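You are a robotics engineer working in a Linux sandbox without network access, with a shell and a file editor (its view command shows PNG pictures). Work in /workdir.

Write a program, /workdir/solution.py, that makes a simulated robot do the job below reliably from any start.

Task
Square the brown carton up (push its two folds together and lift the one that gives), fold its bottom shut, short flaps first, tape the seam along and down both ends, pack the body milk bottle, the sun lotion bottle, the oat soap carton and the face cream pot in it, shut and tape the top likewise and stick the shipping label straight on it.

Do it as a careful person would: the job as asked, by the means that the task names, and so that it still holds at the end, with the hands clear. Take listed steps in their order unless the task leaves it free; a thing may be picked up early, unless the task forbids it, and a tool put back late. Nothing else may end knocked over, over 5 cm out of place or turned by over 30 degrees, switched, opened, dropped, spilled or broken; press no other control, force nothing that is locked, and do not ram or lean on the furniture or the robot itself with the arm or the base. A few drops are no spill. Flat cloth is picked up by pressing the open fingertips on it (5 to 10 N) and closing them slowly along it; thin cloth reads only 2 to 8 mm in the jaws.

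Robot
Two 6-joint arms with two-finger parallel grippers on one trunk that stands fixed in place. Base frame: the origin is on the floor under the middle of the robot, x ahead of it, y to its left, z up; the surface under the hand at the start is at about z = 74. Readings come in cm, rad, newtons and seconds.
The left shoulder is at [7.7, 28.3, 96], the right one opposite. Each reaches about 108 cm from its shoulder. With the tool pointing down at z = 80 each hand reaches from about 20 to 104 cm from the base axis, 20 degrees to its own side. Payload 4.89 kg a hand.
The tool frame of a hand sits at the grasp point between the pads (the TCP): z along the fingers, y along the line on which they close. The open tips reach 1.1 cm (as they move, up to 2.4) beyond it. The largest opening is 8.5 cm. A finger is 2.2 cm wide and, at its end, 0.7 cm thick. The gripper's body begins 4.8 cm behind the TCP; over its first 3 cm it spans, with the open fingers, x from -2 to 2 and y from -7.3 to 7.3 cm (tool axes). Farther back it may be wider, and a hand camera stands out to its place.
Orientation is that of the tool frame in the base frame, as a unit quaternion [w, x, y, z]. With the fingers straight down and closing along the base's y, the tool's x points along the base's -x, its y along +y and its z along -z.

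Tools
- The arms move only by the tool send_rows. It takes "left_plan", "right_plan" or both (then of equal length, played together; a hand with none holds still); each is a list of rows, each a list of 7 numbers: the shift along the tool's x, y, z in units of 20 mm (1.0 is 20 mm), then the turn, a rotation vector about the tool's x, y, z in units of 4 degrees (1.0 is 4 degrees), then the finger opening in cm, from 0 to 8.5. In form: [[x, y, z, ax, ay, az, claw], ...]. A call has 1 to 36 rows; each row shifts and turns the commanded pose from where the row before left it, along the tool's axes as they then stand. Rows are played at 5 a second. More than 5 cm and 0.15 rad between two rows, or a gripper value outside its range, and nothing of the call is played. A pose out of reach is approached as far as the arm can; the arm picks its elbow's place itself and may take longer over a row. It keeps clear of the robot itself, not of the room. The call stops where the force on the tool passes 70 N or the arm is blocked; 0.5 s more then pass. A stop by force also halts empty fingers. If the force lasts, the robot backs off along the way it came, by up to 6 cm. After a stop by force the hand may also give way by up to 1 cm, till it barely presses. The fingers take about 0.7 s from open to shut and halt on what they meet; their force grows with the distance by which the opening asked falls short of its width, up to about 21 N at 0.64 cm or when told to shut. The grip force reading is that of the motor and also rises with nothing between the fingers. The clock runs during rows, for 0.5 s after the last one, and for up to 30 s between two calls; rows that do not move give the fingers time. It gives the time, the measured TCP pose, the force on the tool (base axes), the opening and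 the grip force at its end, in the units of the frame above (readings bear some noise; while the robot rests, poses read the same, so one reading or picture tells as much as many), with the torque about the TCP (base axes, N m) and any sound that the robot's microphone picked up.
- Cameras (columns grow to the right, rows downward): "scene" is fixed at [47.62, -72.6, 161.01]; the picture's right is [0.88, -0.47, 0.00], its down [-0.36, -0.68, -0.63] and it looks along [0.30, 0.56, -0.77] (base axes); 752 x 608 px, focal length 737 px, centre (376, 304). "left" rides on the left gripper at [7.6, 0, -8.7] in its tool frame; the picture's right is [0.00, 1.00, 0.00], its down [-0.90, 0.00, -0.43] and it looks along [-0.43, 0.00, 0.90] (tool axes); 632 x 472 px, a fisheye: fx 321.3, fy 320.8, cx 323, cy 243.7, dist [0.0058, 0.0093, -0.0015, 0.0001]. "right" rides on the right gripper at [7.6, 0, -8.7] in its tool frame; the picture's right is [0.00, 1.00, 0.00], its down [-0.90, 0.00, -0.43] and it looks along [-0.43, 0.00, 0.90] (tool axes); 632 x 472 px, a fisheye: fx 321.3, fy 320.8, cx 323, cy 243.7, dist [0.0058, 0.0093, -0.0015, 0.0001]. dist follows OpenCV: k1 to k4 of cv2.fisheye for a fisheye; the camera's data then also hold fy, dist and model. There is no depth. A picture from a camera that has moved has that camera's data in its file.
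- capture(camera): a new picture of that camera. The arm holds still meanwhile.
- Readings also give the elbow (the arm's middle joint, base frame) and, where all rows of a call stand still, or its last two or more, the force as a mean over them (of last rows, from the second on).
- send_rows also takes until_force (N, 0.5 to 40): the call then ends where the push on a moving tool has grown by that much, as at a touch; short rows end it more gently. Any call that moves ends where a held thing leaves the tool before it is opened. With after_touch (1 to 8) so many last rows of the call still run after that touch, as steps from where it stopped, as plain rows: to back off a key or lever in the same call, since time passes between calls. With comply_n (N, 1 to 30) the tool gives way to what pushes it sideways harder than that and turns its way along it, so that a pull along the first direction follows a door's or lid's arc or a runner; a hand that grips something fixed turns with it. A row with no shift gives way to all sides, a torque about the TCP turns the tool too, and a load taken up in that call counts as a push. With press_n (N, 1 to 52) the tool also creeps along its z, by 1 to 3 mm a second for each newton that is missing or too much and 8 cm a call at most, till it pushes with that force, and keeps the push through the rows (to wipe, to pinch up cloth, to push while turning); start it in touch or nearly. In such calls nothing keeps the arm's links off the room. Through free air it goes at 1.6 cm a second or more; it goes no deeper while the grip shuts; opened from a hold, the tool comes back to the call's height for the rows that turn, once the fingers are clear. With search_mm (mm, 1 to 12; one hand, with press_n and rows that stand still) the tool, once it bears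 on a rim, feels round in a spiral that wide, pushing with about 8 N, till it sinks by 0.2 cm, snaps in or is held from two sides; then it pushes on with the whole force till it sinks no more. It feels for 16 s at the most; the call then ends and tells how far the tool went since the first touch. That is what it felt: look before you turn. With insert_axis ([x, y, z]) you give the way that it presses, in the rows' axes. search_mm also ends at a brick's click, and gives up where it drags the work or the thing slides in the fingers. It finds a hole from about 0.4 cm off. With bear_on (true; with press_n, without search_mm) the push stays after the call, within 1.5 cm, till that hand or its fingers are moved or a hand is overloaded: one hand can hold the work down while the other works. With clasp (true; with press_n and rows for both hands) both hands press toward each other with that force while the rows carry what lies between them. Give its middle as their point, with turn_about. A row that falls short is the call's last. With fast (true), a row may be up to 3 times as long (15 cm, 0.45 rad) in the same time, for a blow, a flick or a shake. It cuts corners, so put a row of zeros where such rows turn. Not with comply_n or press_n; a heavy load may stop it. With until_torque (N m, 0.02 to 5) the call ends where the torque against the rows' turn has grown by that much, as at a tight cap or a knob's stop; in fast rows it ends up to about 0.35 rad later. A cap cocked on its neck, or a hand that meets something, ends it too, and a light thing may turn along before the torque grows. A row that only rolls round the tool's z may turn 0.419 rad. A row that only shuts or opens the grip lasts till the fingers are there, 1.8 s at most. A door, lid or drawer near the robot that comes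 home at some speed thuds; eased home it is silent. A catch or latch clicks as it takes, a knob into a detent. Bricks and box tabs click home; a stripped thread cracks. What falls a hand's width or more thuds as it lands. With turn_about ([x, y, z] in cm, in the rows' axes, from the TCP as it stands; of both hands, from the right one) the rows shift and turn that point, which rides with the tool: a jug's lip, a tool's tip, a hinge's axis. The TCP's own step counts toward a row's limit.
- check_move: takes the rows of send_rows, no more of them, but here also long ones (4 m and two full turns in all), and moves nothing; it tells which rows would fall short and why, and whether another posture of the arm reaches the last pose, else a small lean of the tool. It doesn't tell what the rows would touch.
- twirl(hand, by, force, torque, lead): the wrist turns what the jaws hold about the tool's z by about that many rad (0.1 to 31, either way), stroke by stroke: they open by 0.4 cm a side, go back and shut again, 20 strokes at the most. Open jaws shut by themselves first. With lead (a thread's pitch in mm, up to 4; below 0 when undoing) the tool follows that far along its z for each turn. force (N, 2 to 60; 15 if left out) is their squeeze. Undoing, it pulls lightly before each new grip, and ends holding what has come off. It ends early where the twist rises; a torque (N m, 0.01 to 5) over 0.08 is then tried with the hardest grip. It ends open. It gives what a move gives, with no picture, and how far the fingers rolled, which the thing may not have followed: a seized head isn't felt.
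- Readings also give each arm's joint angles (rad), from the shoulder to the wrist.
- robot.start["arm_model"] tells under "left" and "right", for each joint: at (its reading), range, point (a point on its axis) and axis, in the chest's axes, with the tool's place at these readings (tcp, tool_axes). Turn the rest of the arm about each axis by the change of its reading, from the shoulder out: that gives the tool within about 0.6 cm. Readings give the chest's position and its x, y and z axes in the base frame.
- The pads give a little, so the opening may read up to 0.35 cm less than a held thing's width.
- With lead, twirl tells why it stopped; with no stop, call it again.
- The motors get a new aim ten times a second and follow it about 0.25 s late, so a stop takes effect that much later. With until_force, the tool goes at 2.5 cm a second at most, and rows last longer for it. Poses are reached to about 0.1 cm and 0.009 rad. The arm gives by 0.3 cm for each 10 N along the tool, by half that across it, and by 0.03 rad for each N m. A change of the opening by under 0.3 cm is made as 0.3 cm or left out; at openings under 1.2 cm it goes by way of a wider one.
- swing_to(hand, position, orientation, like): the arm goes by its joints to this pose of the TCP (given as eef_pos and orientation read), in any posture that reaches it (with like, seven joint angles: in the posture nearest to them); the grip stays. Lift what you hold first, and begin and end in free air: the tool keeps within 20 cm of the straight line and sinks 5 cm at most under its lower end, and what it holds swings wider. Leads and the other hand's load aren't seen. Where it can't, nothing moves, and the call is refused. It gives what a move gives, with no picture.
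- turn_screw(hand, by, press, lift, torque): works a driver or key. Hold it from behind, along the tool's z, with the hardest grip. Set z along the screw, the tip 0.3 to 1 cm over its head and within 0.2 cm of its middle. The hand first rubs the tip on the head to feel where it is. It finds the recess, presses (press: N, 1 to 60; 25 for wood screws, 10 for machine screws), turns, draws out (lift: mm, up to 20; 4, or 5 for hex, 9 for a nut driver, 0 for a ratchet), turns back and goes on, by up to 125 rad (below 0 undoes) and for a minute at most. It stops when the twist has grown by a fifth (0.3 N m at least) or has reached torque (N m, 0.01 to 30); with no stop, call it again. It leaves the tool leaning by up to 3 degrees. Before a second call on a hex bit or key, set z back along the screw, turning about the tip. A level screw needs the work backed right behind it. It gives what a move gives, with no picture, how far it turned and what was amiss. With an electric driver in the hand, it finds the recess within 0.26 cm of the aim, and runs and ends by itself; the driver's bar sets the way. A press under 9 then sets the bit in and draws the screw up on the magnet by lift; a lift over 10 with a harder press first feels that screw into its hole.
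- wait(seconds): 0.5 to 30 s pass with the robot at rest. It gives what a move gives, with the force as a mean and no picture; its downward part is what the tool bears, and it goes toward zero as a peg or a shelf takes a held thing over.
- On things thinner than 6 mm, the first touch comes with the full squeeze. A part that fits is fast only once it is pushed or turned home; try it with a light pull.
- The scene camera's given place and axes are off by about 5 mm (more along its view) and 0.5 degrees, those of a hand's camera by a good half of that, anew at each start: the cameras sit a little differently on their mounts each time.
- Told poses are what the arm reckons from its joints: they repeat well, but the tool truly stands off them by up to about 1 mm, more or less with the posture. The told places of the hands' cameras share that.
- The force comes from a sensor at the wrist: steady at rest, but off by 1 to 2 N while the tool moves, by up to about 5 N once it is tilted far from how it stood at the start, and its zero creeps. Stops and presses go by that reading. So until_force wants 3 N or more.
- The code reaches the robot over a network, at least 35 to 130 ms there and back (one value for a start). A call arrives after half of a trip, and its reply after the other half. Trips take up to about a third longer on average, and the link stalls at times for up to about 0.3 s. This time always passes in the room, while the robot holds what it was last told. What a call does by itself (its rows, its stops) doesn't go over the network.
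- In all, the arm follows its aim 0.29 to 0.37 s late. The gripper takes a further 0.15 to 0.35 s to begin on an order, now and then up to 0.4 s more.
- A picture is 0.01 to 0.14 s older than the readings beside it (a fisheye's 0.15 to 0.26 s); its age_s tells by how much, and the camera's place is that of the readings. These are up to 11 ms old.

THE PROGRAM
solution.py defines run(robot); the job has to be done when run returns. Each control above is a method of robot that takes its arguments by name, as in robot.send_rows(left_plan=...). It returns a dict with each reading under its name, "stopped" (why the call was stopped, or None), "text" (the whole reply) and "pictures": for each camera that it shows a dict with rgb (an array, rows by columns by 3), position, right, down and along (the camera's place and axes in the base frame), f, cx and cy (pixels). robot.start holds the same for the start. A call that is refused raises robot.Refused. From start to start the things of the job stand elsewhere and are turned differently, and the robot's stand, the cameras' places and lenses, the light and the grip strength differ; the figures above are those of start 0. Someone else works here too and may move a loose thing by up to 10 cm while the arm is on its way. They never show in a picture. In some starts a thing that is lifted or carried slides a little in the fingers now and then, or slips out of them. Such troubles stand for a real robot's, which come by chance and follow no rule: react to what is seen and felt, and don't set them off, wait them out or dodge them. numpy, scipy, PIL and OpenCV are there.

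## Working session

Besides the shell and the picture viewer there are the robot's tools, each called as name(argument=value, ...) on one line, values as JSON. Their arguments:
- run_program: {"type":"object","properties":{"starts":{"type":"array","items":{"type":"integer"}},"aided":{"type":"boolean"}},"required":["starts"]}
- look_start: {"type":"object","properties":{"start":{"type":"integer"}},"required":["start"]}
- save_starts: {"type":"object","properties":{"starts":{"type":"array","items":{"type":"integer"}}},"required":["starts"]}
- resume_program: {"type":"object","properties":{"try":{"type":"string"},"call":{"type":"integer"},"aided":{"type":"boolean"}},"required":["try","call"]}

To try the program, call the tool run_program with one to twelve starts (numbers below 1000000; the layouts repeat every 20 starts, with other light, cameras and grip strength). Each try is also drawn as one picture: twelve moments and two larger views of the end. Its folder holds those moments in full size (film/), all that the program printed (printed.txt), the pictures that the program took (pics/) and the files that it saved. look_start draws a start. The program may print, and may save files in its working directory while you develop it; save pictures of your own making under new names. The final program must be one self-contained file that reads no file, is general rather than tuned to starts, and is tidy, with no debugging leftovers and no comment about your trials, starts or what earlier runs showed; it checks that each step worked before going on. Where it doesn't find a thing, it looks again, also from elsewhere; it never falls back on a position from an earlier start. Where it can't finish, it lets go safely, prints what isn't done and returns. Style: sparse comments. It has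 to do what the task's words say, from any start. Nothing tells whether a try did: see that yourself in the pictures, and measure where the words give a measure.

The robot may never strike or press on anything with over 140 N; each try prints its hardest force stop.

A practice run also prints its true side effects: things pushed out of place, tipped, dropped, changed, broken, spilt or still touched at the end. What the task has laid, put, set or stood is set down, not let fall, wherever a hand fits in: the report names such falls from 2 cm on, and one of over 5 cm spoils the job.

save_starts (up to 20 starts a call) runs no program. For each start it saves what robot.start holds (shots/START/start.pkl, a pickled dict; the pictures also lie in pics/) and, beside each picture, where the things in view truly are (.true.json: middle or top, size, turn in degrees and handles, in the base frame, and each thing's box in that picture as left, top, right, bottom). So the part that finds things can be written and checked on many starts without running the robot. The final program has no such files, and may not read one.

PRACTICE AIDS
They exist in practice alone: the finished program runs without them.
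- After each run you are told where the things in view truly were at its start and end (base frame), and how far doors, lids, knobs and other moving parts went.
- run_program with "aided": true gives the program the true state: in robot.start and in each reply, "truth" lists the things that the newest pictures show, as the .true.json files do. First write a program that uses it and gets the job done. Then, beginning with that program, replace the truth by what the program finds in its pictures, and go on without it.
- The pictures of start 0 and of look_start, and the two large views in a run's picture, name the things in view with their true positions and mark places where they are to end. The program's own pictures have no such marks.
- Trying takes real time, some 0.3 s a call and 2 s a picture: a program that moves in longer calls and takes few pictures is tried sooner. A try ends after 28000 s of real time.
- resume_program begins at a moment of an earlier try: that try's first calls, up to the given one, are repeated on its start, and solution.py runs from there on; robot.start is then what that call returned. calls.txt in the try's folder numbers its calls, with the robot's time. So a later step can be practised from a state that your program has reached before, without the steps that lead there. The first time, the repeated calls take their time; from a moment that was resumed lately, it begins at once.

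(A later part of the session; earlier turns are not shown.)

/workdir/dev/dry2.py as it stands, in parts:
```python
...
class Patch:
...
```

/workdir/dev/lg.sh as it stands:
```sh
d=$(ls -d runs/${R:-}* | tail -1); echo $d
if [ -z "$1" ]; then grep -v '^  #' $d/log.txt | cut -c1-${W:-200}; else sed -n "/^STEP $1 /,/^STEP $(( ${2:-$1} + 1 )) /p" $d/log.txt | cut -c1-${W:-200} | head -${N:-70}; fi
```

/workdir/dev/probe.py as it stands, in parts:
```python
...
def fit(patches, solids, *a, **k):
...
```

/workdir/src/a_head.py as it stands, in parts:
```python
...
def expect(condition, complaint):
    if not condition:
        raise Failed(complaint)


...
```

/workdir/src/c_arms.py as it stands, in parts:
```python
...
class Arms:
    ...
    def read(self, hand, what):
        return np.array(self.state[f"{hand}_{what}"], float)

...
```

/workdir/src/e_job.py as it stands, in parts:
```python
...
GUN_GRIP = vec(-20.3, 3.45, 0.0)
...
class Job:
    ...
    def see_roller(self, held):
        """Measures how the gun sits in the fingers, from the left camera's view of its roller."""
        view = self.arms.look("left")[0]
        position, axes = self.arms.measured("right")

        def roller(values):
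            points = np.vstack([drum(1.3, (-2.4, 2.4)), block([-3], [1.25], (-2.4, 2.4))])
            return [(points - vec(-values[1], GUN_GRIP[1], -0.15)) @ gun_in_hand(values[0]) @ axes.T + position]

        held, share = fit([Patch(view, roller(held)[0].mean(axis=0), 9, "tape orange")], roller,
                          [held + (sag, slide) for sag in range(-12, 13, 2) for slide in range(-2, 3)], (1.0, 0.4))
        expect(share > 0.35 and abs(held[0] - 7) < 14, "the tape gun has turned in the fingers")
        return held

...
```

```bash
cd /workdir; R=039_start10 W=230 N=44 dev/lg.sh 6 | tail -34;  R=039_start11 W=230 N=30 dev/lg.sh 6 | tail -19
```

```text
  #104 247s take_gun:389 r(71.4 -31.9 77.0) F(-0.0 0.8 2.6) g2.2 C(65.1 -7.1 86.7)-19/90 mid(67.95 0.05 86.70) W87 Fb90 Bb90 Lb91 Rb91 
  #105 248s take_gun:389 wait l(59.6 3.1 93.6) F(0.6 -0.8 12.1) g7.2 C(65.1 -7.1 86.7)-19/90 mid(67.95 0.05 86.70) W87 Fb90 Bb90 Lb91 Rb91 
  #106 253s take_gun:390 r(71.4 -32.0 105.6) F(0.5 -0.1 -2.7) g2.2 C(65.1 -7.1 86.7)-19/90 mid(67.95 0.05 86.70) W87 Fb90 Bb90 Lb91 Rb91 Ft2 
  #107 257s lay_tape:419 r(85.8 -6.2 121.3) F(1.9 -0.6 -1.9) g2.2 C(65.1 -7.1 86.7)-19/90 mid(67.95 0.05 86.70) W87 Fb90 Bb90 Lb91 Rb91 
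  #108 259s lay_tape:421 r(84.9 -5.8 114.4) F(2.4 -0.5 -1.6) g2.2 C(65.1 -7.1 86.7)-19/90 mid(67.95 0.05 86.70) W87 Fb90 Bb90 Lb91 Rb91 
  #109 260s see_roller:402 wait l(59.6 3.1 93.6) F(0.3 -0.6 12.3) g7.2 C(65.1 -7.1 86.7)-19/90 mid(67.95 0.05 86.70) W87 Fb90 Bb90 Lb91 Rb91 
FIT #110 see_roller:409 (0.77 19.95) share 0.68 | C(65.1 -7.1 86.7)-19/90 mid(67.95 0.05 86.70) W87 Fb90 Bb90 Lb91 Rb91 (0.0s)
GUN true sag 0.5 grip (-20.07 3.38 0.11)
  #111 261s lay_tape:421 r(84.8 -5.8 114.0) F(2.6 -0.4 -1.3) g2.2 C(65.1 -7.1 86.7)-19/90 mid(67.95 0.05 86.70) W87 Fb90 Bb90 Lb91 Rb91 
  #112 262s see_roller:402 wait l(59.6 3.1 93.6) F(0.4 -0.6 12.3) g7.2 C(65.1 -7.1 86.7)-19/90 mid(67.95 0.05 86.70) W87 Fb90 Bb90 Lb91 Rb91 
FIT #113 see_roller:409 (0.92 19.91) share 0.68 | C(65.1 -7.1 86.7)-19/90 mid(67.95 0.05 86.70) W87 Fb90 Bb90 Lb91 Rb91 (0.0s)
GUN true sag 0.5 grip (-20.06 3.46 0.12)
  #114 264s roll:427 r(84.9 -5.8 106.0) F(2.0 -0.1 -1.8) g2.2 C(65.1 -7.1 86.7)-19/90 mid(67.95 0.05 86.70) W87 Fb90 Bb90 Lb91 Rb91 
  #115 266s lay_tape:443 wait l(59.6 3.1 93.6) F(0.3 -0.5 12.3) g7.2 C(65.1 -7.1 86.7)-19/90 mid(67.95 0.05 86.70) W87 Fb90 Bb90 Lb91 Rb91 
  #116 268s roll:427 r(81.7 -4.7 106.0) F(9.4 -2.3 -0.8) g2.2 C(65.1 -7.1 86.7)-19/90 mid(67.90 0.05 86.70) W87 Fb90 Bb90 Lb91 Rb91 
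  #117 269s bear:434 wait l(59.5 3.1 93.6) F(-2.9 0.8 12.6) g7.2 r(81.7 -4.7 106.0) F(9.2 -2.0 -1.1) g2.2 C(65.1 -7.1 86.7)-19/90 mid(67.90 0.05 86.70) W87 Fb90 Bb90 Lb91 Rb91 
STOP #118 273s roll:427 of 14 rows: None heard rip, rip
  #118 273s roll:427 r(77.7 -3.3 112.0) F(8.5 -2.6 -1.9) g2.2 C(65.0 -7.0 86.7)-19/90 mid(67.80 0.15 86.75) W87 Fb90 Bb90 Lb91 Rb91 ['heard:rip, rip']
STOP #119 275s roll:427 of 9 rows: None heard rip
  #119 275s roll:427 r(76.2 -2.7 113.4) F(2.6 -0.5 3.5) g2.2 C(65.2 -7.1 86.6)-19/90 mid(68.00 0.05 86.60) W87 Fb90 Bb90 Lb91 Rb91 ['heard:rip']
  #120 276s roll:427 r(75.2 -2.4 113.4) F(3.5 -0.1 6.9) g2.2 C(65.2 -7.1 86.6)-19/90 mid(68.00 0.05 86.60) W87 Fb90 Bb90 Lb91 Rb91 
  #121 278s bear:434 wait l(59.6 3.1 93.7) F(0.8 -0.8 12.1) g7.2 r(75.2 -2.4 113.4) F(3.4 -0.2 7.0) g2.2 C(65.2 -7.1 86.6)-19/90 mid(68.00 0.05 86.60) W87 Fb90 Bb90 Lb91 Rb91 
STOP #122 280s roll:427 of 10 rows: None heard rip, rip
  #122 280s roll:427 r(68.4 0.1 113.1) F(4.1 -0.6 6.5) g2.2 C(65.2 -7.1 86.6)-19/90 mid(68.00 0.05 86.60) W87 Fb90 Bb90 Lb91 Rb91 ['heard:rip, rip']
STOP #123 282s lay_tape:453 of 23 rows: stopped in row 3 (left hand): the held thing left the tool; the commanded pose is now the measured one heard None
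  #124 283s lay_tape:453 wait  C(65.2 -7.1 86.6)-19/90 mid(68.00 0.05 86.60) W87 Fb90 Bb90 Lb91 Rb91 
  #125 288s lay_tape:453 l(71.0 6.3 96.7) F(-1.6 -0.9 -0.5) g5.0 C(65.2 -7.1 86.6)-19/90 mid(68.00 0.05 86.60) W87 Fb90 Bb90 Lb91 Rb91 
  #126 290s lay_tape:455 l(71.2 6.4 94.1) F(-4.2 -0.5 18.3) g5.1 C(65.2 -7.0 86.6)-19/90 mid(68.00 0.15 86.60) W87 Fb90 Bb90 Lb91 Rb91 
STOP #127 297s roll:427 of 30 rows: None heard rip, rip, rip, rip
  #127 297s roll:427 r(44.5 8.5 106.9) F(2.6 0.0 4.8) g2.2 C(65.2 -7.0 86.6)-19/90 mid(68.00 0.15 86.60) W87 Fb90 Bb90 Lb91 Rb91 ['heard:rip, rip, rip, rip']
  #128 300s roll:427 r(40.6 10.0 103.5) F(2.2 0.7 0.0) g2.2 C(65.2 -7.0 86.6)-19/90 mid(68.00 0.15 86.60) W87 Fb90 Bb90 Lb91 Rb91 
  #129 301s lay_tape:458 wait l(71.2 6.4 94.1) F(-3.7 -0.7 18.3) g5.1 C(65.2 -7.0 86.6)-19/90 mid(68.00 0.15 86.60) W87 Fb90 Bb90 Lb91 Rb91 
STOP #130 302s roll:427 of 5 rows: None heard rip
  #130 302s roll:427 r(42.1 9.5 103.5) F(-3.7 2.6 0.5) g2.2 C(65.4 -7.1 86.6)-19/90 mid(68.15 0.10 86.60) W87 Fb90 Bb90 Lb91 Rb91 ['heard:rip']
  #113 264s take_gun:389 wait l(50.7 3.2 93.7) F(0.5 -1.3 15.2) g7.1 C(56.1 -7.0 86.6)-20/90 mid(59.00 0.10 86.60) W87 Fb90 Bb90 Lb91 Rb91 
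  #114 268s take_gun:390 r(70.2 -28.2 105.6) F(1.0 -0.6 -4.7) g2.2 C(56.1 -7.0 86.6)-20/90 mid(59.00 0.10 86.60) W87 Fb90 Bb90 Lb91 Rb91 
  #115 274s lay_tape:419 r(76.8 -6.1 121.1) F(0.7 -1.6 -5.1) g2.2 C(56.1 -7.0 86.6)-20/90 mid(59.00 0.10 86.60) W87 Fb90 Bb90 Lb91 Rb91 
  #116 275s lay_tape:421 r(75.9 -5.8 114.1) F(0.6 -1.3 -4.8) g2.2 C(56.1 -7.0 86.6)-20/90 mid(59.00 0.10 86.60) W87 Fb90 Bb90 Lb91 Rb91 
  #117 276s see_roller:402 wait l(50.7 3.2 93.7) F(0.1 -1.2 15.3) g7.2 r(75.9 -5.8 114.1) F(0.6 -1.6 -4.8) g2.2 C(56.1 -7.0 86.6)-20/90 mid(59.00 0.10 86.60) W87 Fb90 Bb90 Lb91 Rb91 
FIT #118 see_roller:409 (2.25 20.10) share 0.62 | C(56.1 -7.0 86.6)-20/90 mid(59.00 0.10 86.60) W87 Fb90 Bb90 Lb91 Rb91 (0.0s)
GUN true sag 2.8 grip (-20.26 3.40 -0.16)
  #119 277s lay_tape:421 r(75.9 -5.8 113.9) F(0.9 -2.2 -4.8) g2.2 C(56.1 -7.0 86.6)-20/90 mid(59.00 0.10 86.60) W87 Fb90 Bb90 Lb91 Rb91 
  #120 278s see_roller:402 wait l(50.7 3.2 93.7) F(0.2 -1.2 15.3) g7.2 r(75.9 -5.8 113.9) F(0.7 -2.0 -4.8) g2.2 C(56.1 -7.0 86.6)-20/90 mid(59.00 0.10 86.60) W87 Fb90 Bb90 Lb91 Rb91 
FIT #121 see_roller:409 (1.83 20.05) share 0.62 | C(56.1 -7.0 86.6)-20/90 mid(59.00 0.10 86.60) W87 Fb90 Bb90 Lb91 Rb91 (0.0s)
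GUN true sag 2.5 grip (-20.25 3.46 -0.12)
  #122 280s roll:427 r(75.9 -5.8 105.8) F(-0.3 -1.7 -4.8) g2.2 C(56.1 -7.0 86.6)-20/90 mid(59.00 0.10 86.60) W87 Fb90 Bb90 Lb91 Rb91 
  #123 281s lay_tape:443 wait l(50.7 3.2 93.7) F(0.1 -1.2 15.3) g7.2 r(75.9 -5.8 105.8) F(0.2 -1.7 -4.9) g2.2 C(56.1 -7.0 86.6)-20/90 mid(59.00 0.10 86.60) W87 Fb90 Bb90 Lb91 Rb91 
  #124 284s roll:427 r(72.8 -4.8 105.9) F(7.6 -4.7 -4.8) g2.2 C(56.1 -7.0 86.7)-20/90 mid(59.00 0.10 86.70) W87 Fb90 Bb90 Lb91 Rb91 
  #125 285s bear:434 wait l(50.6 3.2 93.7) F(-2.6 0.3 15.1) g7.2 r(72.7 -4.8 105.9) F(7.4 -4.5 -5.2) g2.2 C(56.1 -7.0 86.7)-20/90 mid(59.00 0.10 86.70) W87 Fb90 Bb90 Lb91 Rb91 
STOP #126 288s roll:427 of 14 rows: None heard rip, rip
  #126 288s roll:427 r(68.7 -3.2 111.8) F(6.9 -4.4 -5.8) g2.2 C(56.0 -7.0 86.7)-20/90 mid(58.90 0.10 86.70) W87 Fb90 Bb90 Lb91 Rb91 ['heard:rip, rip']
STOP #127 291s roll:427 of 10 rows: None heard rip
  #127 291s roll:427 r(67.2 -2.7 113.2) F(5.2 -3.7 -1.3) g2.2 C(56.1 -7.0 86.6)-20/90 mid(59.00 0.10 86.60) W87 Fb90 Bb90 Lb91 Rb91 ['heard:rip']
```

```bash
cd /workdir; ls runs/039_start16/pics | sed -n 1,200p | tr '\n' ' ' | cut -c1-900; cat dev/mont.py; cat dev/vw.py; python3 - <<'EOF'
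from PIL import Image
import glob
ims=[]
for r,ns in (('039_start16',(119,122)),('039_start0',(111,114)),('039_start10',(110,))):
    for n in ns:
        a=Image.open(f'runs/{r}/fit_{n}.png').convert('RGB').resize((300,300))
        ims.append(a)
W=Image.new('RGB',(300*len(ims),300))
for i,a in enumerate(ims): W.paste(a,(300*i,0))
W.save('/tmp/m.png')
EOF
```

```text
000_left.json 000_left.png 000_right.json 000_right.png 000_scene.json 000_scene.png 003_left.json 003_left.png 004_right.json 004_right.png 008_left.json 008_left.png 009_right.json 009_right.png 020_left.json 020_left.png 021_right.json 021_right.png 031_left.json 031_left.png 032_right.json 032_right.png 052_left.json 052_left.png 053_right.json 053_right.png 056_left.json 056_left.png 057_right.json 057_right.png 070_left.json 070_left.png 071_right.json 071_right.png 083_left.json 083_left.png 084_right.json 084_right.png 107_left.json 107_left.png 108_right.json 108_right.png 130_left.json 130_left.png 131_right.json 131_right.png 137_right.json 137_right.png 140_right.json 140_right.png 149_left.json 149_left.png 152_left.json 152_left.png 155_left.json 155_left.png 184_left.json 184_left.png 185_right.json 185_right.png 191_right.json 191_right.png 194_right.json 194_right.png 20
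import sys
from PIL import Image, ImageDraw
def mont(files,out,cols=3,w=640,labels=None):
    ims=[Image.open(f).convert('RGB') if isinstance(f,str) else f for f in files]
    h=int(w*ims[0].height/ims[0].width)
    rows=(len(ims)+cols-1)//cols
    M=Image.new('RGB',(cols*w,rows*h))
    for i,im in enumerate(ims):
        im=im.resize((w,h),Image.LANCZOS)
        ImageDraw.Draw(im).text((4,4),labels[i] if labels else str(files[i])[-28:],fill=(255,255,0))
        M.paste(im,((i%cols)*w,(i//cols)*h))
    M.save(out)
if __name__=='__main__':
    mont(sys.argv[4:],sys.argv[1],int(sys.argv[2]),int(sys.argv[3]))
import sys, pickle, time, json, base64, glob; sys.path.insert(0,'/workdir/dev')
for f in ('a_head','b_see','c_arms'): exec(open('/workdir/src/%s.py'%f).read())
np.set_printoptions(precision=2, suppress=True, linewidth=200)
CT=np.column_stack([[0,1,0],[-0.903,0,-0.43],[-0.43,0,0.903]])
def state(run,step=None):
    d=glob.glob('/workdir/runs/%s*'%run)[0]; fs=sorted(glob.glob(d+'/state_*.txt'))
    return d,pickle.loads(base64.b64decode(open(fs[-1] if step is None else d+'/state_%02d.txt'%step).read()))
def picture(f):
    j=json.load(open(f[:-3]+'json')); j['rgb']=cv2.imread(f)[...,::-1].copy(); return j
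def load(run,name):
    d,(j,a,c)=state(run); h=name.split('_')[1]; p=picture('%s/pics/%s.png'%(d,name))
    R=np.column_stack([p[k] for k in ('right','down','along')])@CT.T
    return View(p,R@a['mount'][h],a['white'][h])
def score_img(v,c): return np.clip(128+120*likeness(v.tone,c),0,255).astype(np.uint8)
```

View /tmp/m.png

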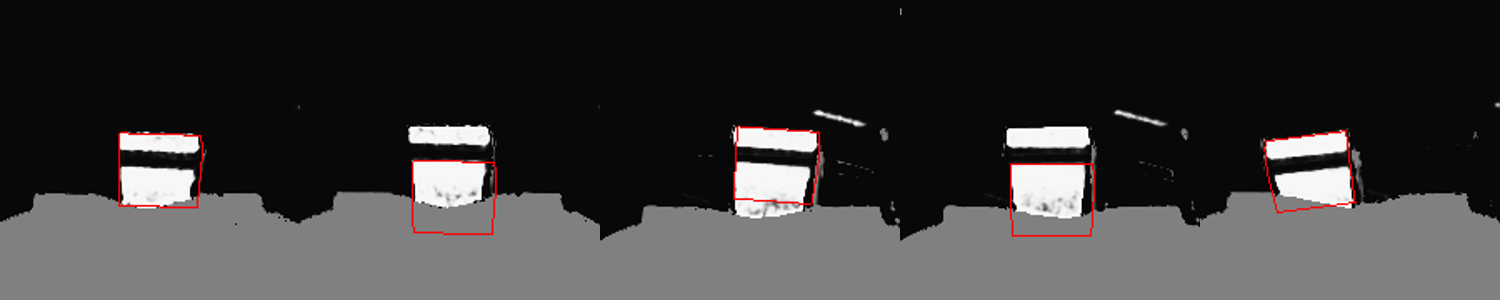

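```bash
cd /workdir; python3 - <<'EOF'
from PIL import Image
import glob
ims=[]
for f in ('039_start16/pics/152_left','039_start16/pics/155_left'):
    a=Image.open(f'runs/{f}.png').convert('RGB'); ims.append(a.crop((160,0,480,240)).resize((640,480),Image.LANCZOS))
W=Image.new('RGB',(640*len(ims),480))
for i,a in enumerate(ims): W.paste(a,(640*i,0))
W.save('/tmp/m.png')
EOF
```

```text
(no output)
```

View /tmp/m.png

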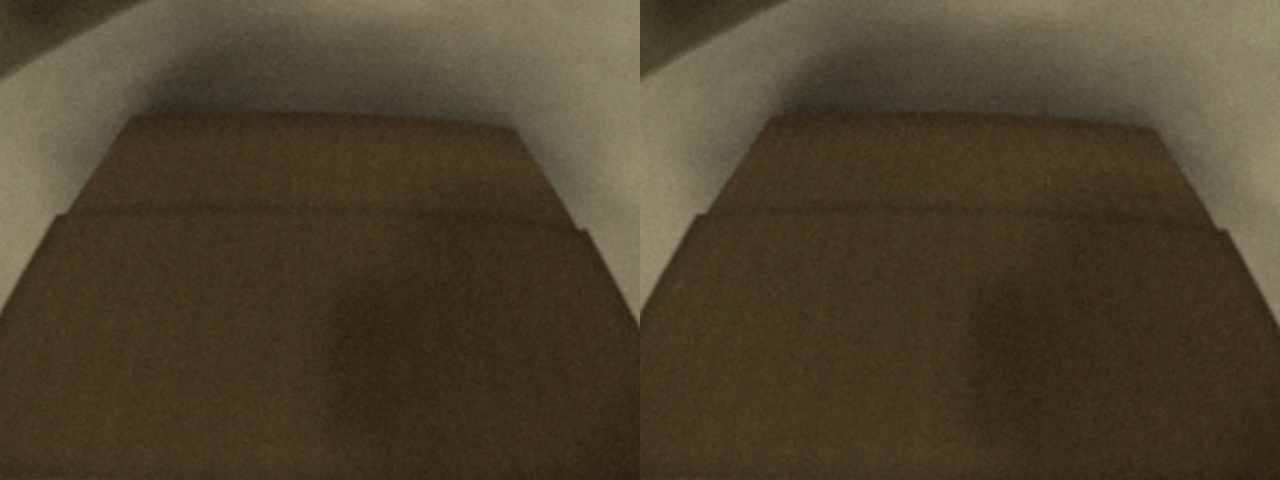

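```bash
cd /workdir; python3 - <<'EOF'
from PIL import Image
import numpy as np
ims=[]
for f in ('039_start16/pics/152_left','039_start16/pics/155_left'):
    a=Image.open(f'runs/{f}.png').convert('RGB'); a=Image.fromarray(np.clip(np.array(a)*1.8,0,255).astype('uint8')); ims.append(a.crop((220,322,420,472)).resize((640,480),Image.LANCZOS))
W=Image.new('RGB',(640*len(ims),480))
for i,a in enumerate(ims): W.paste(a,(640*i,0))
W.save('/tmp/m.png')
EOF
```

```text
(no output)
```

View /tmp/m.png

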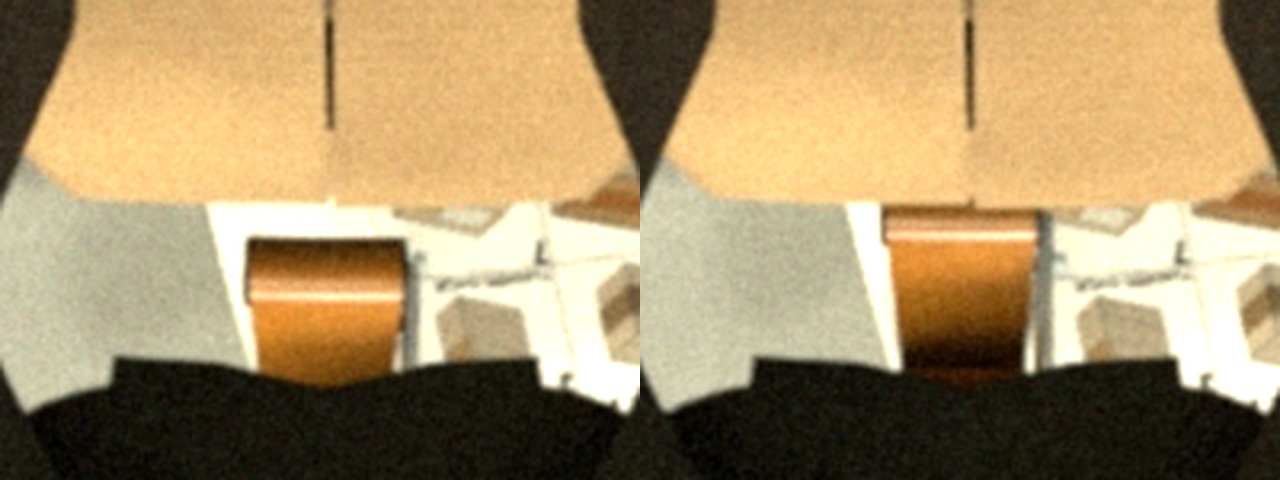

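```bash
cd /workdir; python3 - <<'EOF'
p='src/e_job.py'; s=open(p).read()
old=s[s.index('        held, share = fit([Patch(view, roller(held)'):s.index('        expect(share > 0.35 and abs(held[0] - 7)')]
new='''        patch = Patch(view, roller(held)[0].mean(axis=0), 9, "tape orange")
        patch.score = ndimage.grey_closing(patch.score, 15)  # bridges the glint on the tape
        held, share = fit([patch], roller, [held + (sag, slide) for sag in range(-12, 13, 2) for slide in range(-2, 3)],
                          (1.0, 0.4), lambda values: (values[1] + GUN_GRIP[0]) ** 2)
'''
s=s.replace(old,new); open(p,'w').write(s)
EOF
R=039_start11 W=170 N=80 dev/lg.sh 12 | cut -c1-150
```

```text
runs/039_start11
STEP 12 pack the oat soap carton: call 235, 495 s
  #236 498s see_carton:128 l(64.9 10.3 111.0) F(-0.1 0.4 0.0) g8.5 r(57.1 -10.3 110.9) F(0.7 -0.8 0.2) g8.5 C(58.5 -7.2 79.2)159/90 mid(61.00 0.05 79.
  #237 499s see_carton:130 wait  C(58.5 -7.2 79.2)159/90 mid(61.00 0.05 79.20) W88 Fb90 Bb90 Ft-61 Bt-61 
FIT #239 see_carton:134 (60.94 0.03 159.29 0.23 0.98 -63.97 -64.38) share 0.93 | C(58.5 -7.2 79.2)159/90 mid(61.00 0.05 79.20) W88 Fb90 Bb90 Ft-61 Bt-
  #240 502s part_bottles:525 l(60.5 -1.2 82.1) F(0.8 0.6 0.3) g0.0 C(58.5 -7.2 79.2)159/90 mid(61.00 0.05 79.20) W88 Fb90 Bb90 Lb90 Rb90 Ft-61 
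  #241 505s part_bottles:526 l(60.5 -1.2 78.4) F(0.6 0.9 0.8) g0.0 C(58.5 -7.2 79.2)159/90 mid(61.00 0.05 79.20) W88 Fb90 Bb90 Lb90 Rb90 Ft-61 Bt-61 [
  #242 507s part_bottles:529 l(60.4 -1.1 98.1) F(0.3 0.6 -0.8) g6.0 C(58.5 -7.2 79.2)159/90 mid(61.00 0.05 79.20) W88 Fb90 Bb90 Ft-61 Bt-61 
  #243 510s find:110 l(76.5 40.1 101.1) F(0.1 0.2 -0.4) g8.5 C(58.5 -7.2 79.2)159/90 mid(61.00 0.05 79.20) W88 Fb90 Ft-61 Bt-61 
  #244 511s find:111 wait  C(58.5 -7.2 79.2)159/90 mid(61.00 0.05 79.20) W88 Fb90 Ft-61 Bt-61 
SEE #245 find:111 oat soap carton: (85.3 39.9 -152.3) share 0.92 true (85.3 39.7 -152.0) err(-0.10 -0.14 -0.30) (0.0s)
  #246 515s take:506 l(85.4 39.9 81.6) F(0.4 0.7 0.2) g8.5 C(58.5 -7.2 79.2)159/90 mid(61.00 0.05 79.20) W88 Fb90 Ft-61 Bt-61 
  #247 516s take:508 wait  C(58.5 -7.2 79.2)159/90 mid(61.00 0.05 79.20) W88 Fb90 Ft-61 Bt-61 
SEE #248 take:508 oat soap carton: (85.5 39.8 -152.6) share 0.91 true (85.3 39.7 -152.0) err(-0.21 -0.06 -0.63) (0.0s)
  #249 517s take:515 l(85.5 39.8 81.6) F(0.3 0.5 -0.3) g7.3 C(58.5 -7.2 79.2)159/90 mid(61.00 0.05 79.20) W88 Fb90 Ft-61 Bt-61 
  #250 520s take:516 l(85.4 39.9 77.1) F(0.6 0.3 -0.4) g7.3 C(58.5 -7.2 79.2)159/90 mid(61.00 0.05 79.20) W88 Fb90 Ft-61 Bt-61 
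  #251 522s take:518 l(85.4 39.8 77.1) F(0.7 0.2 -0.1) g5.5 C(58.5 -7.2 79.2)159/90 mid(61.00 0.05 79.20) W88 Fb90 Ft-61 Bt-61 
  #252 523s take:518 wait  C(58.5 -7.2 79.2)159/90 mid(61.00 0.05 79.20) W88 Fb90 Ft-61 Bt-61 
  #253 524s take:519 l(85.4 39.8 80.0) F(0.4 0.1 -1.4) g5.5 C(58.5 -7.2 79.2)159/90 mid(61.00 0.05 79.20) W88 Fb90 Ft-61 Bt-61 
  #254 529s pack:539 l(60.1 -2.0 88.5) F(0.3 0.5 -0.9) g5.5 C(58.5 -7.2 79.2)159/90 mid(61.00 0.05 79.20) W88 Fb90 Bb90 Ft-61 Bt-61 
  #255 530s pack:540 wait  C(58.5 -7.2 79.2)159/90 mid(61.00 0.05 79.20) W88 Fb90 Bb90 Ft-61 Bt-61 
  #256 535s pack:541 l(60.2 -2.0 79.9) F(0.8 0.3 0.3) g5.5 C(58.5 -7.2 79.2)159/90 mid(61.00 0.05 79.20) W88 Fb90 Bb90 Lb90 Rb90 Ft-61 ['stopped in ro
FAILED #256 pack:541: the oat soap carton doesn't go in
  #257 538s let_go:72 l(60.1 -1.9 106.0) F(0.7 0.7 -2.0) g5.5 C(58.5 -7.2 79.2)159/90 mid(61.00 0.05 79.20) W88 Fb90 Rb90 Ft-61 Bt-61 
  #258 539s let_go:70 r(57.1 -10.3 110.9) F(1.2 -0.3 0.1) g8.5 C(58.5 -7.2 79.2)159/90 mid(61.00 0.05 79.20) W88 Fb90 Rb90 Ft-61 Bt-61 
  #259 540s let_go:72 r(56.8 -11.0 112.7) F(0.7 -0.3 -0.1) g8.5 C(58.5 -7.2 79.2)159/90 mid(61.00 0.05 79.20) W88 Fb90 Rb90 Ft-61 Bt-61 
  #260 544s put_back:80 l(85.4 39.9 82.1) F(0.6 0.5 -1.2) g5.5 C(58.5 -7.2 79.2)159/90 mid(61.00 0.05 79.20) W88 Fb90 Ft-61 Bt-61 
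  #261 547s put_back:81 l(85.3 39.8 77.0) F(0.4 0.3 1.5) g5.5 C(58.5 -7.2 79.2)159/90 mid(61.00 0.05 79.20) W88 Fb90 Ft-61 Bt-61 
  #262 548s put_back:82 l(85.4 39.9 77.0) F(0.6 0.4 0.3) g7.3 C(58.5 -7.2 79.2)159/90 mid(61.00 0.05 79.20) W88 Fb90 Ft-61 Bt-61 
  #263 550s put_back:83 l(85.4 39.9 87.1) F(0.5 0.2 -0.1) g7.3 C(58.5 -7.2 79.2)159/90 mid(61.00 0.05 79.20) W88 Fb90 Ft-61 Bt-61 
  #264 554s see_carton:128 l(64.8 10.3 111.0) F(1.3 1.5 0.1) g8.5 r(57.1 -10.2 110.9) F(0.8 -0.7 0.1) g8.5 C(58.5 -7.2 79.2)159/90 mid(61.00 0.05 79.2
  #265 555s see_carton:130 wait  C(58.5 -7.2 79.2)159/90 mid(61.00 0.05 79.20) W88 Fb90 Bb90 Ft-61 Bt-61 
FIT #267 see_carton:134 (60.94 0.04 159.34 0.33 1.02 -63.99 -64.47) share 0.93 | C(58.5 -7.2 79.2)159/90 mid(61.00 0.05 79.20) W88 Fb90 Bb90 Ft-61 Bt-
  #268 558s part_bottles:525 l(60.7 -1.0 82.1) F(0.5 0.1 -0.3) g0.0 C(58.5 -7.2 79.2)159/90 mid(61.00 0.05 79.20) W88 Fb90 Bb90 Lb90 Rb90 Ft-61 
  #269 561s part_bottles:526 l(60.6 -1.0 78.4) F(0.2 0.8 0.3) g0.0 C(58.5 -7.2 79.2)159/90 mid(61.00 0.05 79.20) W88 Fb90 Bb90 Lb90 Rb90 Ft-61 Bt-61 [
  #270 563s part_bottles:529 l(60.5 -1.1 98.2) F(0.4 0.8 -0.9) g6.0 C(58.5 -7.2 79.2)159/90 mid(61.00 0.05 79.20) W88 Fb90 Bb90 Ft-61 Bt-61 
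  #271 566s find:110 l(85.4 39.8 101.1) F(-0.1 0.0 -0.8) g8.5 C(58.5 -7.2 79.2)159/90 mid(61.00 0.05 79.20) W88 Fb90 Ft-61 Bt-61 
  #272 568s find:111 wait  C(58.5 -7.2 79.2)159/90 mid(61.00 0.05 79.20) W88 Fb90 Ft-61 Bt-61 
SEE #273 find:111 oat soap carton: (85.4 39.9 -152.2) share 0.94 true (85.2 39.8 -152.0) err(-0.21 -0.01 -0.24) (0.1s)
  #274 571s take:506 l(85.4 40.0 81.6) F(0.1 0.0 0.3) g8.5 C(58.5 -7.2 79.2)159/90 mid(61.00 0.05 79.20) W88 Fb90 Ft-61 Bt-61 
  #275 572s take:508 wait  C(58.5 -7.2 79.2)159/90 mid(61.00 0.05 79.20) W88 Fb90 Ft-61 Bt-61 
SEE #276 take:508 oat soap carton: (85.3 39.8 -152.5) share 0.92 true (85.2 39.8 -152.0) err(-0.12 0.02 -0.55) (0.0s)
  #277 573s take:515 l(85.3 39.8 81.6) F(0.7 0.7 -0.0) g7.3 C(58.5 -7.2 79.2)159/90 mid(61.00 0.05 79.20) W88 Fb90 Ft-61 Bt-61 
  #278 576s take:516 l(85.3 39.8 77.1) F(0.8 0.5 -0.7) g7.3 C(58.5 -7.2 79.2)159/90 mid(61.00 0.05 79.20) W88 Fb90 Ft-61 Bt-61 
  #279 578s take:518 l(85.3 39.8 77.1) F(0.8 0.5 -0.2) g5.5 C(58.5 -7.2 79.2)159/90 mid(61.00 0.05 79.20) W88 Fb90 Ft-61 Bt-61 
  #280 579s take:518 wait  C(58.5 -7.2 79.2)159/90 mid(61.00 0.05 79.20) W88 Fb90 Ft-61 Bt-61 
  #281 580s take:519 l(85.3 39.8 80.1) F(0.5 0.5 -1.8) g5.5 C(58.5 -7.2 79.2)159/90 mid(61.00 0.05 79.20) W88 Fb90 Ft-61 Bt-61 
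  #282 585s pack:539 l(60.1 -2.0 88.2) F(0.5 0.2 -1.1) g5.5 C(58.5 -7.2 79.2)159/90 mid(61.00 0.05 79.20) W88 Fb90 Bb90 Ft-61 Bt-61 
  #283 586s pack:540 wait  C(58.5 -7.2 79.2)159/90 mid(61.00 0.05 79.20) W88 Fb90 Bb90 Ft-61 Bt-61 
  #284 591s pack:541 l(60.3 -2.0 80.0) F(0.6 0.3 1.5) g5.5 C(58.5 -7.2 79.2)159/90 mid(61.00 0.05 79.20) W88 Fb90 Bb90 Lb90 Rb90 Ft-61 ['stopped in ro
FAILED #284 pack:541: the oat soap carton doesn't go in
  #285 594s let_go:72 l(60.1 -2.0 105.9) F(0.5 0.8 -2.1) g5.5 C(58.5 -7.2 79.2)159/90 mid(61.00 0.05 79.20) W88 Fb90 Rb90 Ft-61 Bt-61 
  #286 595s let_go:70 r(57.1 -10.2 110.9) F(0.6 -0.8 -0.0) g8.5 C(58.5 -7.2 79.2)159/90 mid(61.00 0.05 79.20) W88 Fb90 Rb90 Ft-61 Bt-61 
  #287 596s let_go:72 r(56.8 -10.9 112.8) F(1.3 -0.4 -0.7) g8.5 C(58.5 -7.2 79.2)159/90 mid(61.00 0.05 79.20) W88 Fb90 Rb90 Ft-61 Bt-61 
  #288 600s put_back:80 l(85.1 40.0 82.1) F(0.1 0.4 -0.8) g5.5 C(58.5 -7.2 79.2)159/90 mid(61.00 0.05 79.20) W88 Fb90 Ft-61 Bt-61 
  #289 603s put_back:81 l(85.2 40.0 77.1) F(-0.2 0.2 3.6) g5.5 C(58.5 -7.2 79.2)159/90 mid(61.00 0.05 79.20) W88 Fb90 Ft-61 Bt-61 
  #290 605s put_back:82 l(85.2 40.0 77.1) F(0.4 0.5 -0.0) g7.3 C(58.5 -7.2 79.2)159/90 mid(61.00 0.05 79.20) W88 Fb90 Ft-61 Bt-61 
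  #291 606s put_back:83 l(85.1 40.0 87.1) F(0.1 0.3 -0.2) g7.3 C(58.5 -7.2 79.2)159/90 mid(61.00 0.05 79.20) W88 Fb90 Ft-61 Bt-61 
  #292 610s see_carton:128 l(64.6 10.4 110.9) F(1.2 0.7 0.1) g8.5 r(57.0 -10.3 110.9) F(1.0 -0.1 -0.2) g8.5 C(58.5 -7.2 79.2)159/90 mid(61.00 0.05 79.
  #293 611s see_carton:130 wait  C(58.5 -7.2 79.2)159/90 mid(61.00 0.05 79.20) W88 Fb90 Bb90 Ft-61 Bt-61 
FIT #295 see_carton:134 (60.91 0.05 159.26 0.42 0.49 -64.22 -64.52) share 0.93 | C(58.5 -7.2 79.2)159/90 mid(61.00 0.05 79.20) W88 Fb90 Bb90 Ft-61 Bt-
  #296 614s part_bottles:525 l(60.5 -1.0 82.1) F(1.3 0.2 0.1) g0.0 C(58.5 -7.2 79.2)159/90 mid(61.00 0.05 79.20) W88 Fb90 Bb90 Lb90 Rb90 Ft-61 
  #297 617s part_bottles:526 l(60.6 -1.1 78.4) F(1.7 0.1 7.1) g0.0 C(58.5 -7.2 79.2)159/90 mid(61.00 0.05 79.20) W88 Fb90 Bb90 Lb90 Rb90 Ft-61 Bt-61 
  #298 620s part_bottles:527 l(60.7 -1.1 77.1) F(2.6 -0.6 11.3) g8.5 C(58.5 -7.2 79.2)159/90 mid(61.00 0.05 79.20) W88 Fb90 Bb90 Lb90 Rb90 Ft-61 Bt-61
  #299 621s part_bottles:528 l(60.6 -1.1 77.0) F(2.5 -0.1 7.9) g6.1 C(58.5 -7.2 79.2)159/90 mid(61.00 0.05 79.20) W88 Fb90 Bb90 Lb90 Rb90 Ft-61 Bt-61 
  #300 624s part_bottles:529 l(60.4 -1.0 98.1) F(0.2 0.0 -0.7) g6.0 C(58.5 -7.2 79.2)159/90 mid(61.00 0.05 79.20) W88 Fb90 Bb90 Ft-61 Bt-61 
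  #301 627s find:110 l(85.3 39.8 101.0) F(0.6 0.4 -0.1) g8.5 C(58.5 -7.2 79.2)159/90 mid(61.00 0.05 79.20) W88 Fb90 Ft-61 Bt-61 
  #302 628s find:111 wait  C(58.5 -7.2 79.2)159/90 mid(61.00 0.05 79.20) W88 Fb90 Ft-61 Bt-61 
SEE #303 find:111 oat soap carton: (85.2 40.1 -151.4) share 0.94 true (85.1 40.0 -152.0) err(-0.13 -0.06 0.57) (0.1s)
  #304 631s take:506 l(85.2 40.2 81.6) F(0.0 0.3 0.1) g8.5 C(58.5 -7.2 79.2)159/90 mid(61.00 0.05 79.20) W88 Fb90 Ft-61 Bt-61 
  #305 632s take:508 wait  C(58.5 -7.2 79.2)159/90 mid(61.00 0.05 79.20) W88 Fb90 Ft-61 Bt-61 
SEE #306 take:508 oat soap carton: (85.2 40.1 -152.1) share 0.91 true (85.1 40.0 -152.0) err(-0.13 -0.01 -0.14) (0.0s)
  #307 633s take:515 l(85.2 40.1 81.5) F(0.3 0.4 -0.0) g7.3 C(58.5 -7.2 79.2)159/90 mid(61.00 0.05 79.20) W88 Fb90 Ft-61 Bt-61 
  #308 636s take:516 l(85.2 40.1 77.0) F(0.5 0.5 0.5) g7.3 C(58.5 -7.2 79.2)159/90 mid(61.00 0.05 79.20) W88 Fb90 Ft-61 Bt-61 
  #309 638s take:518 l(85.2 40.1 77.0) F(0.6 0.4 0.6) g5.5 C(58.5 -7.2 79.2)159/90 mid(61.00 0.05 79.20) W88 Fb90 Ft-61 Bt-61 
  #310 639s take:518 wait  C(58.5 -7.2 79.2)159/90 mid(61.00 0.05 79.20) W88 Fb90 Ft-61 Bt-61 
  #311 640s take:519 l(85.1 40.1 80.0) F(0.7 0.5 -1.4) g5.5 C(58.5 -7.2 79.2)159/90 mid(61.00 0.05 79.20) W88 Fb90 Ft-61 Bt-61 
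  #312 646s pack:539 l(60.2 -2.0 88.5) F(0.0 0.4 -0.8) g5.5 C(58.5 -7.2 79.2)159/90 mid(61.00 0.05 79.20) W88 Fb90 Bb90 Ft-61 Bt-61 
  #313 647s pack:540 wait  C(58.5 -7.2 79.2)159/90 mid(61.00 0.05 79.20) W88 Fb90 Bb90 Ft-61 Bt-61 
  #314 652s pack:541 l(60.1 -2.0 78.2) F(0.6 0.0 -1.0) g5.5 C(58.5 -7.2 79.2)159/90 mid(61.00 0.05 79.20) W88 Fb90 Bb90 Lb90 Rb90 Ft-61 
  #315 654s pack:542 l(60.1 -2.0 77.0) F(-0.1 0.6 -0.1) g5.5 C(58.5 -7.2 79.2)159/90 mid(61.00 0.05 79.20) W88 Fb90 Bb90 Lb90 Rb90 Ft-61 ['stopped in 
```

View /workdir/runs/039_start11/film.png

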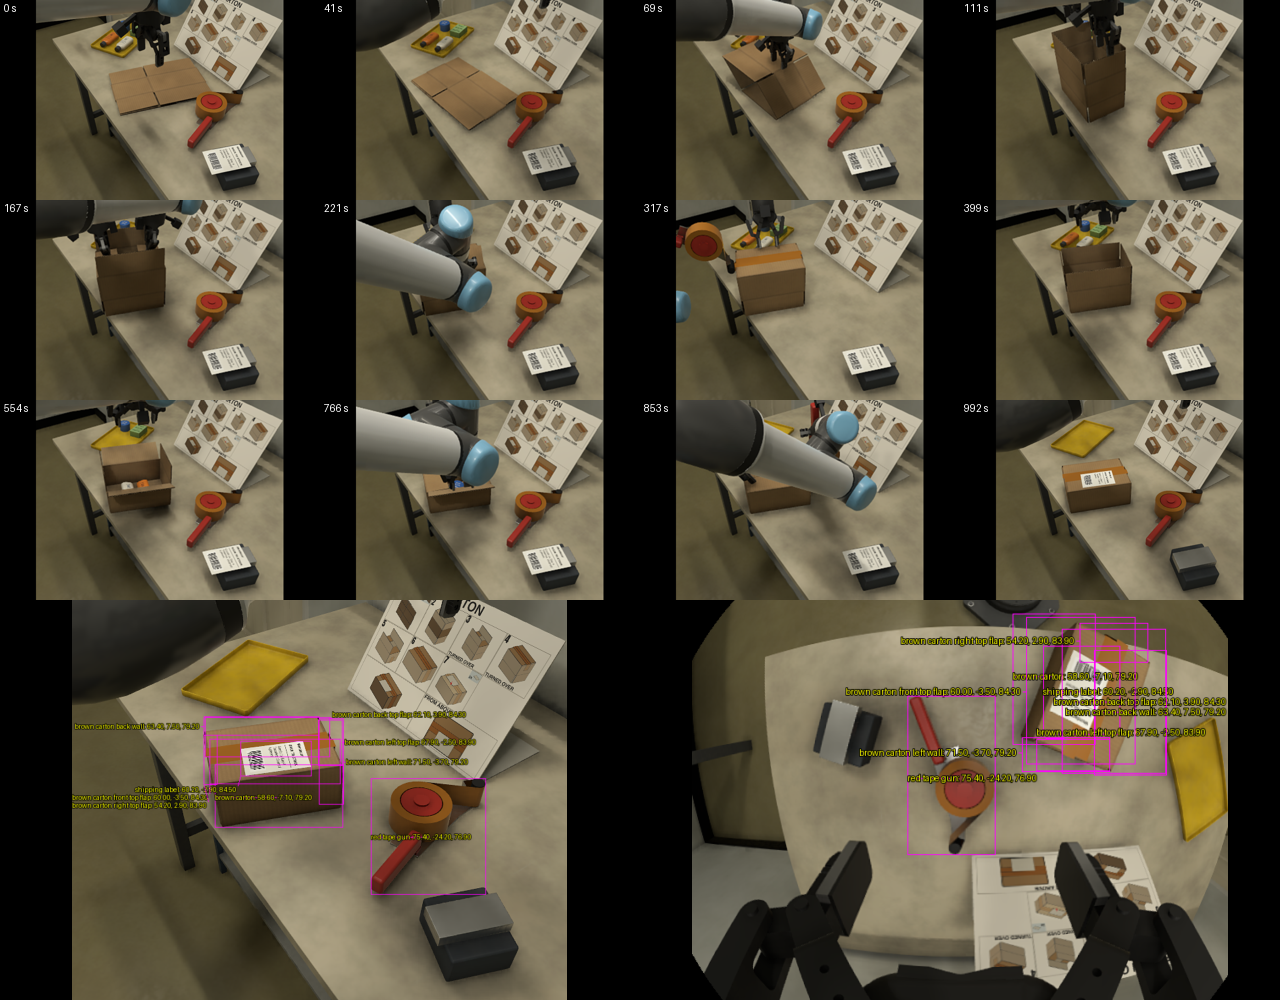

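```bash
cd /workdir; for r in 039_start10 039_start11 037_start3 037_start9; do echo $r; grep -E "part_bottles|SEE.*pack:" runs/$r/log.txt | cut -c1-135; done; ls runs/039_start11/pics | grep png | sed -n 36,70p | tr '\n' ' '
```

```text
039_start10
SEE #202 pack:545 body milk bottle: (66.7 1.7 -110.9) share 0.98 true (66.8 1.4 -110.0) err(-0.18 -0.19 -0.88) (0.1s)
SEE #225 pack:545 sun lotion bottle: (73.8 -0.8 -109.2) share 0.87 true (73.8 -1.1 -110.0) err(-0.18 -0.14 0.76) (0.0s)
  #230 492s part_bottles:525 l(69.8 -1.3 82.1) F(0.0 0.0 0.4) g0.0 C(67.7 -7.5 79.2)159/90 mid(70.15 -0.20 79.20) W88 Fb90 Bb90 Lb90 Rb
  #231 494s part_bottles:526 l(69.8 -1.3 78.1) F(0.6 0.8 0.3) g0.0 C(67.7 -7.5 79.2)159/90 mid(70.15 -0.20 79.20) W88 Fb90 Bb90 Lb90 Rb
  #232 497s part_bottles:527 l(69.8 -1.3 76.8) F(0.1 -0.4 0.5) g8.5 C(67.7 -7.5 79.2)159/90 mid(70.15 -0.20 79.20) W88 Fb90 Bb90 Lb90 R
  #233 498s part_bottles:528 l(69.8 -1.3 76.7) F(0.2 0.4 0.1) g6.0 C(67.7 -7.5 79.2)159/90 mid(70.15 -0.20 79.20) W88 Fb90 Bb90 Lb90 Rb
  #234 501s part_bottles:529 l(69.8 -1.3 98.1) F(-0.7 0.8 0.0) g6.0 C(67.7 -7.5 79.2)159/90 mid(70.15 -0.20 79.20) W88 Fb90 Bb90 Ft-61 
SEE #253 pack:545 oat soap carton: (69.4 -2.1 -109.4) share 0.97 true (69.4 -2.2 -109.0) err(-0.12 -0.09 -0.38) (0.1s)
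SEE #276 pack:545 face cream pot: (69.3 -3.0 179.3) share 0.70 true (69.6 -2.5 -8.0) err(-0.23 -0.58 0.00) (0.1s)
039_start11
SEE #212 pack:545 body milk bottle: (58.3 1.7 -109.4) share 0.98 true (58.2 1.4 -109.0) err(-0.28 0.00 -0.40) (0.1s)
SEE #235 pack:545 sun lotion bottle: (63.9 -0.7 -110.2) share 0.93 true (63.9 -0.9 -110.0) err(-0.13 -0.05 -0.16) (0.1s)
  #240 502s part_bottles:525 l(60.5 -1.2 82.1) F(0.8 0.6 0.3) g0.0 C(58.5 -7.2 79.2)159/90 mid(61.00 0.05 79.20) W88 Fb90 Bb90 Lb90 Rb9
  #241 505s part_bottles:526 l(60.5 -1.2 78.4) F(0.6 0.9 0.8) g0.0 C(58.5 -7.2 79.2)159/90 mid(61.00 0.05 79.20) W88 Fb90 Bb90 Lb90 Rb9
  #242 507s part_bottles:529 l(60.4 -1.1 98.1) F(0.3 0.6 -0.8) g6.0 C(58.5 -7.2 79.2)159/90 mid(61.00 0.05 79.20) W88 Fb90 Bb90 Ft-61 B
  #268 558s part_bottles:525 l(60.7 -1.0 82.1) F(0.5 0.1 -0.3) g0.0 C(58.5 -7.2 79.2)159/90 mid(61.00 0.05 79.20) W88 Fb90 Bb90 Lb90 Rb
  #269 561s part_bottles:526 l(60.6 -1.0 78.4) F(0.2 0.8 0.3) g0.0 C(58.5 -7.2 79.2)159/90 mid(61.00 0.05 79.20) W88 Fb90 Bb90 Lb90 Rb9
  #270 563s part_bottles:529 l(60.5 -1.1 98.2) F(0.4 0.8 -0.9) g6.0 C(58.5 -7.2 79.2)159/90 mid(61.00 0.05 79.20) W88 Fb90 Bb90 Ft-61 B
  #296 614s part_bottles:525 l(60.5 -1.0 82.1) F(1.3 0.2 0.1) g0.0 C(58.5 -7.2 79.2)159/90 mid(61.00 0.05 79.20) W88 Fb90 Bb90 Lb90 Rb9
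  #297 617s part_bottles:526 l(60.6 -1.1 78.4) F(1.7 0.1 7.1) g0.0 C(58.5 -7.2 79.2)159/90 mid(61.00 0.05 79.20) W88 Fb90 Bb90 Lb90 Rb9
  #298 620s part_bottles:527 l(60.7 -1.1 77.1) F(2.6 -0.6 11.3) g8.5 C(58.5 -7.2 79.2)159/90 mid(61.00 0.05 79.20) W88 Fb90 Bb90 Lb90 R
  #299 621s part_bottles:528 l(60.6 -1.1 77.0) F(2.5 -0.1 7.9) g6.1 C(58.5 -7.2 79.2)159/90 mid(61.00 0.05 79.20) W88 Fb90 Bb90 Lb90 Rb
  #300 624s part_bottles:529 l(60.4 -1.0 98.1) F(0.2 0.0 -0.7) g6.0 C(58.5 -7.2 79.2)159/90 mid(61.00 0.05 79.20) W88 Fb90 Bb90 Ft-61 B
SEE #319 pack:545 oat soap carton: (60.1 -2.2 -110.9) share 0.98 true (60.1 -2.1 -111.0) err(0.10 0.03 0.12) (0.0s)
SEE #342 pack:545 face cream pot: (59.8 -2.8 -155.1) share 0.70 true (60.0 -2.3 -152.0) err(0.40 0.37 -0.00) (0.1s)
037_start3
SEE #210 pack:525 body milk bottle: (57.4 9.6 -109.8) share 0.97 true (57.4 9.4 70.0) err(0.19 0.03 -179.83) (0.1s)
SEE #233 pack:525 sun lotion bottle: (63.9 7.2 -109.2) share 0.95 true (63.9 7.3 71.0) err(-0.06 -0.00 179.83) (0.0s)
  #238 460s part_bottles:505 l(60.3 8.6 82.1) F(0.0 -0.1 0.3) g0.0 C(58.2 2.6 79.2)160/90 mid(60.65 9.90 79.20) W88 Fb90 Bb90 Lb90 Rb90
  #239 462s part_bottles:506 l(60.4 8.6 78.4) F(1.1 -0.4 5.3) g0.0 C(58.2 2.6 79.2)160/90 mid(60.65 9.90 79.20) W88 Fb90 Bb90 Lb90 Rb90
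  #240 465s part_bottles:507 l(60.4 8.6 77.0) F(1.1 -0.3 7.9) g8.8 C(56.0 3.3 79.2)159/90 mid(58.60 10.55 79.20) W88 Fb90 Bb90 Lb90 Rb9
  #241 466s part_bottles:508 l(60.2 8.6 76.7) F(0.3 0.0 2.6) g6.0 C(56.2 3.3 79.2)159/90 mid(58.75 10.55 79.20) W88 Fb90 Bb90 Lb90 Rb90
  #242 468s part_bottles:509 l(60.3 8.6 98.1) F(0.4 -0.6 0.1) g6.0 C(56.2 3.3 79.2)159/90 mid(58.75 10.55 79.20) W88 Fb90 Lb90 Ft-61 Bt
SEE #261 pack:525 oat soap carton: (60.2 7.8 -109.8) share 0.98 true (60.3 7.8 71.0) err(-0.02 0.12 -0.78) (0.0s)
SEE #284 pack:525 face cream pot: (57.7 7.7 -176.4) share 0.67 true (57.8 8.1 172.0) err(0.08 0.45 0.00) (0.1s)
037_start9
SEE #213 pack:525 body milk bottle: (57.6 -1.2 -109.9) share 0.95 true (57.8 -0.9 70.0) err(-0.34 0.10 -179.90) (0.1s)
SEE #236 pack:525 sun lotion bottle: (63.9 -3.6 -108.3) share 0.96 true (64.1 -3.4 72.0) err(-0.28 0.12 179.72) (0.1s)
  #241 498s part_bottles:505 l(60.7 -2.1 82.2) F(1.0 -0.1 0.1) g0.0 C(58.5 -8.1 79.2)160/90 mid(60.90 -0.80 79.20) W88 Fb90 Bb90 Lb90 R
  #242 501s part_bottles:506 l(60.8 -2.1 78.2) F(1.1 0.2 -0.5) g0.0 C(58.5 -8.1 79.2)160/90 mid(60.90 -0.80 79.20) W88 Fb90 Bb90 Lb90 R
  #243 504s part_bottles:507 l(60.7 -2.1 76.8) F(0.0 1.0 3.5) g8.5 C(57.7 -7.8 79.2)159/90 mid(60.10 -0.50 79.20) W88 Fb90 Bb90 Lb90 Rb
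  #244 505s part_bottles:508 l(60.7 -2.1 76.7) F(0.9 0.3 1.0) g6.0 C(57.7 -7.8 79.2)159/90 mid(60.10 -0.50 79.20) W88 Fb90 Bb90 Lb90 Rb
  #245 508s part_bottles:509 l(60.7 -2.1 98.2) F(0.7 0.0 -0.1) g6.0 C(57.7 -7.8 79.2)159/90 mid(60.10 -0.50 79.20) W88 Fb90 Lb90 Ft-63 
SEE #264 pack:525 oat soap carton: (60.2 -3.1 -108.9) share 0.97 true (60.5 -2.8 71.0) err(-0.37 0.15 0.09) (0.1s)
SEE #287 pack:525 face cream pot: (59.4 -3.5 -163.5) share 0.71 true (59.8 -2.7 109.0) err(-0.59 0.60 0.00) (0.0s)
219_left.png 220_right.png 228_left.png 229_right.png 233_left.png 236_left.png 250_left.png 253_left.png 254_right.png 257_left.png 260_left.png 274_left.png 278_left.png 279_right.png 285_left.png 288_left.png 308_left.png 309_right.png 315_left.png 318_left.png 337_left.png 338_right.png 347_left.png 350_left.png 364_left.png 367_left.png 368_right.png 371_left.png 374_left.png 388_left.png 391_left.png 392_right.png 411_left.png 412_right.png 432_left.png 
```

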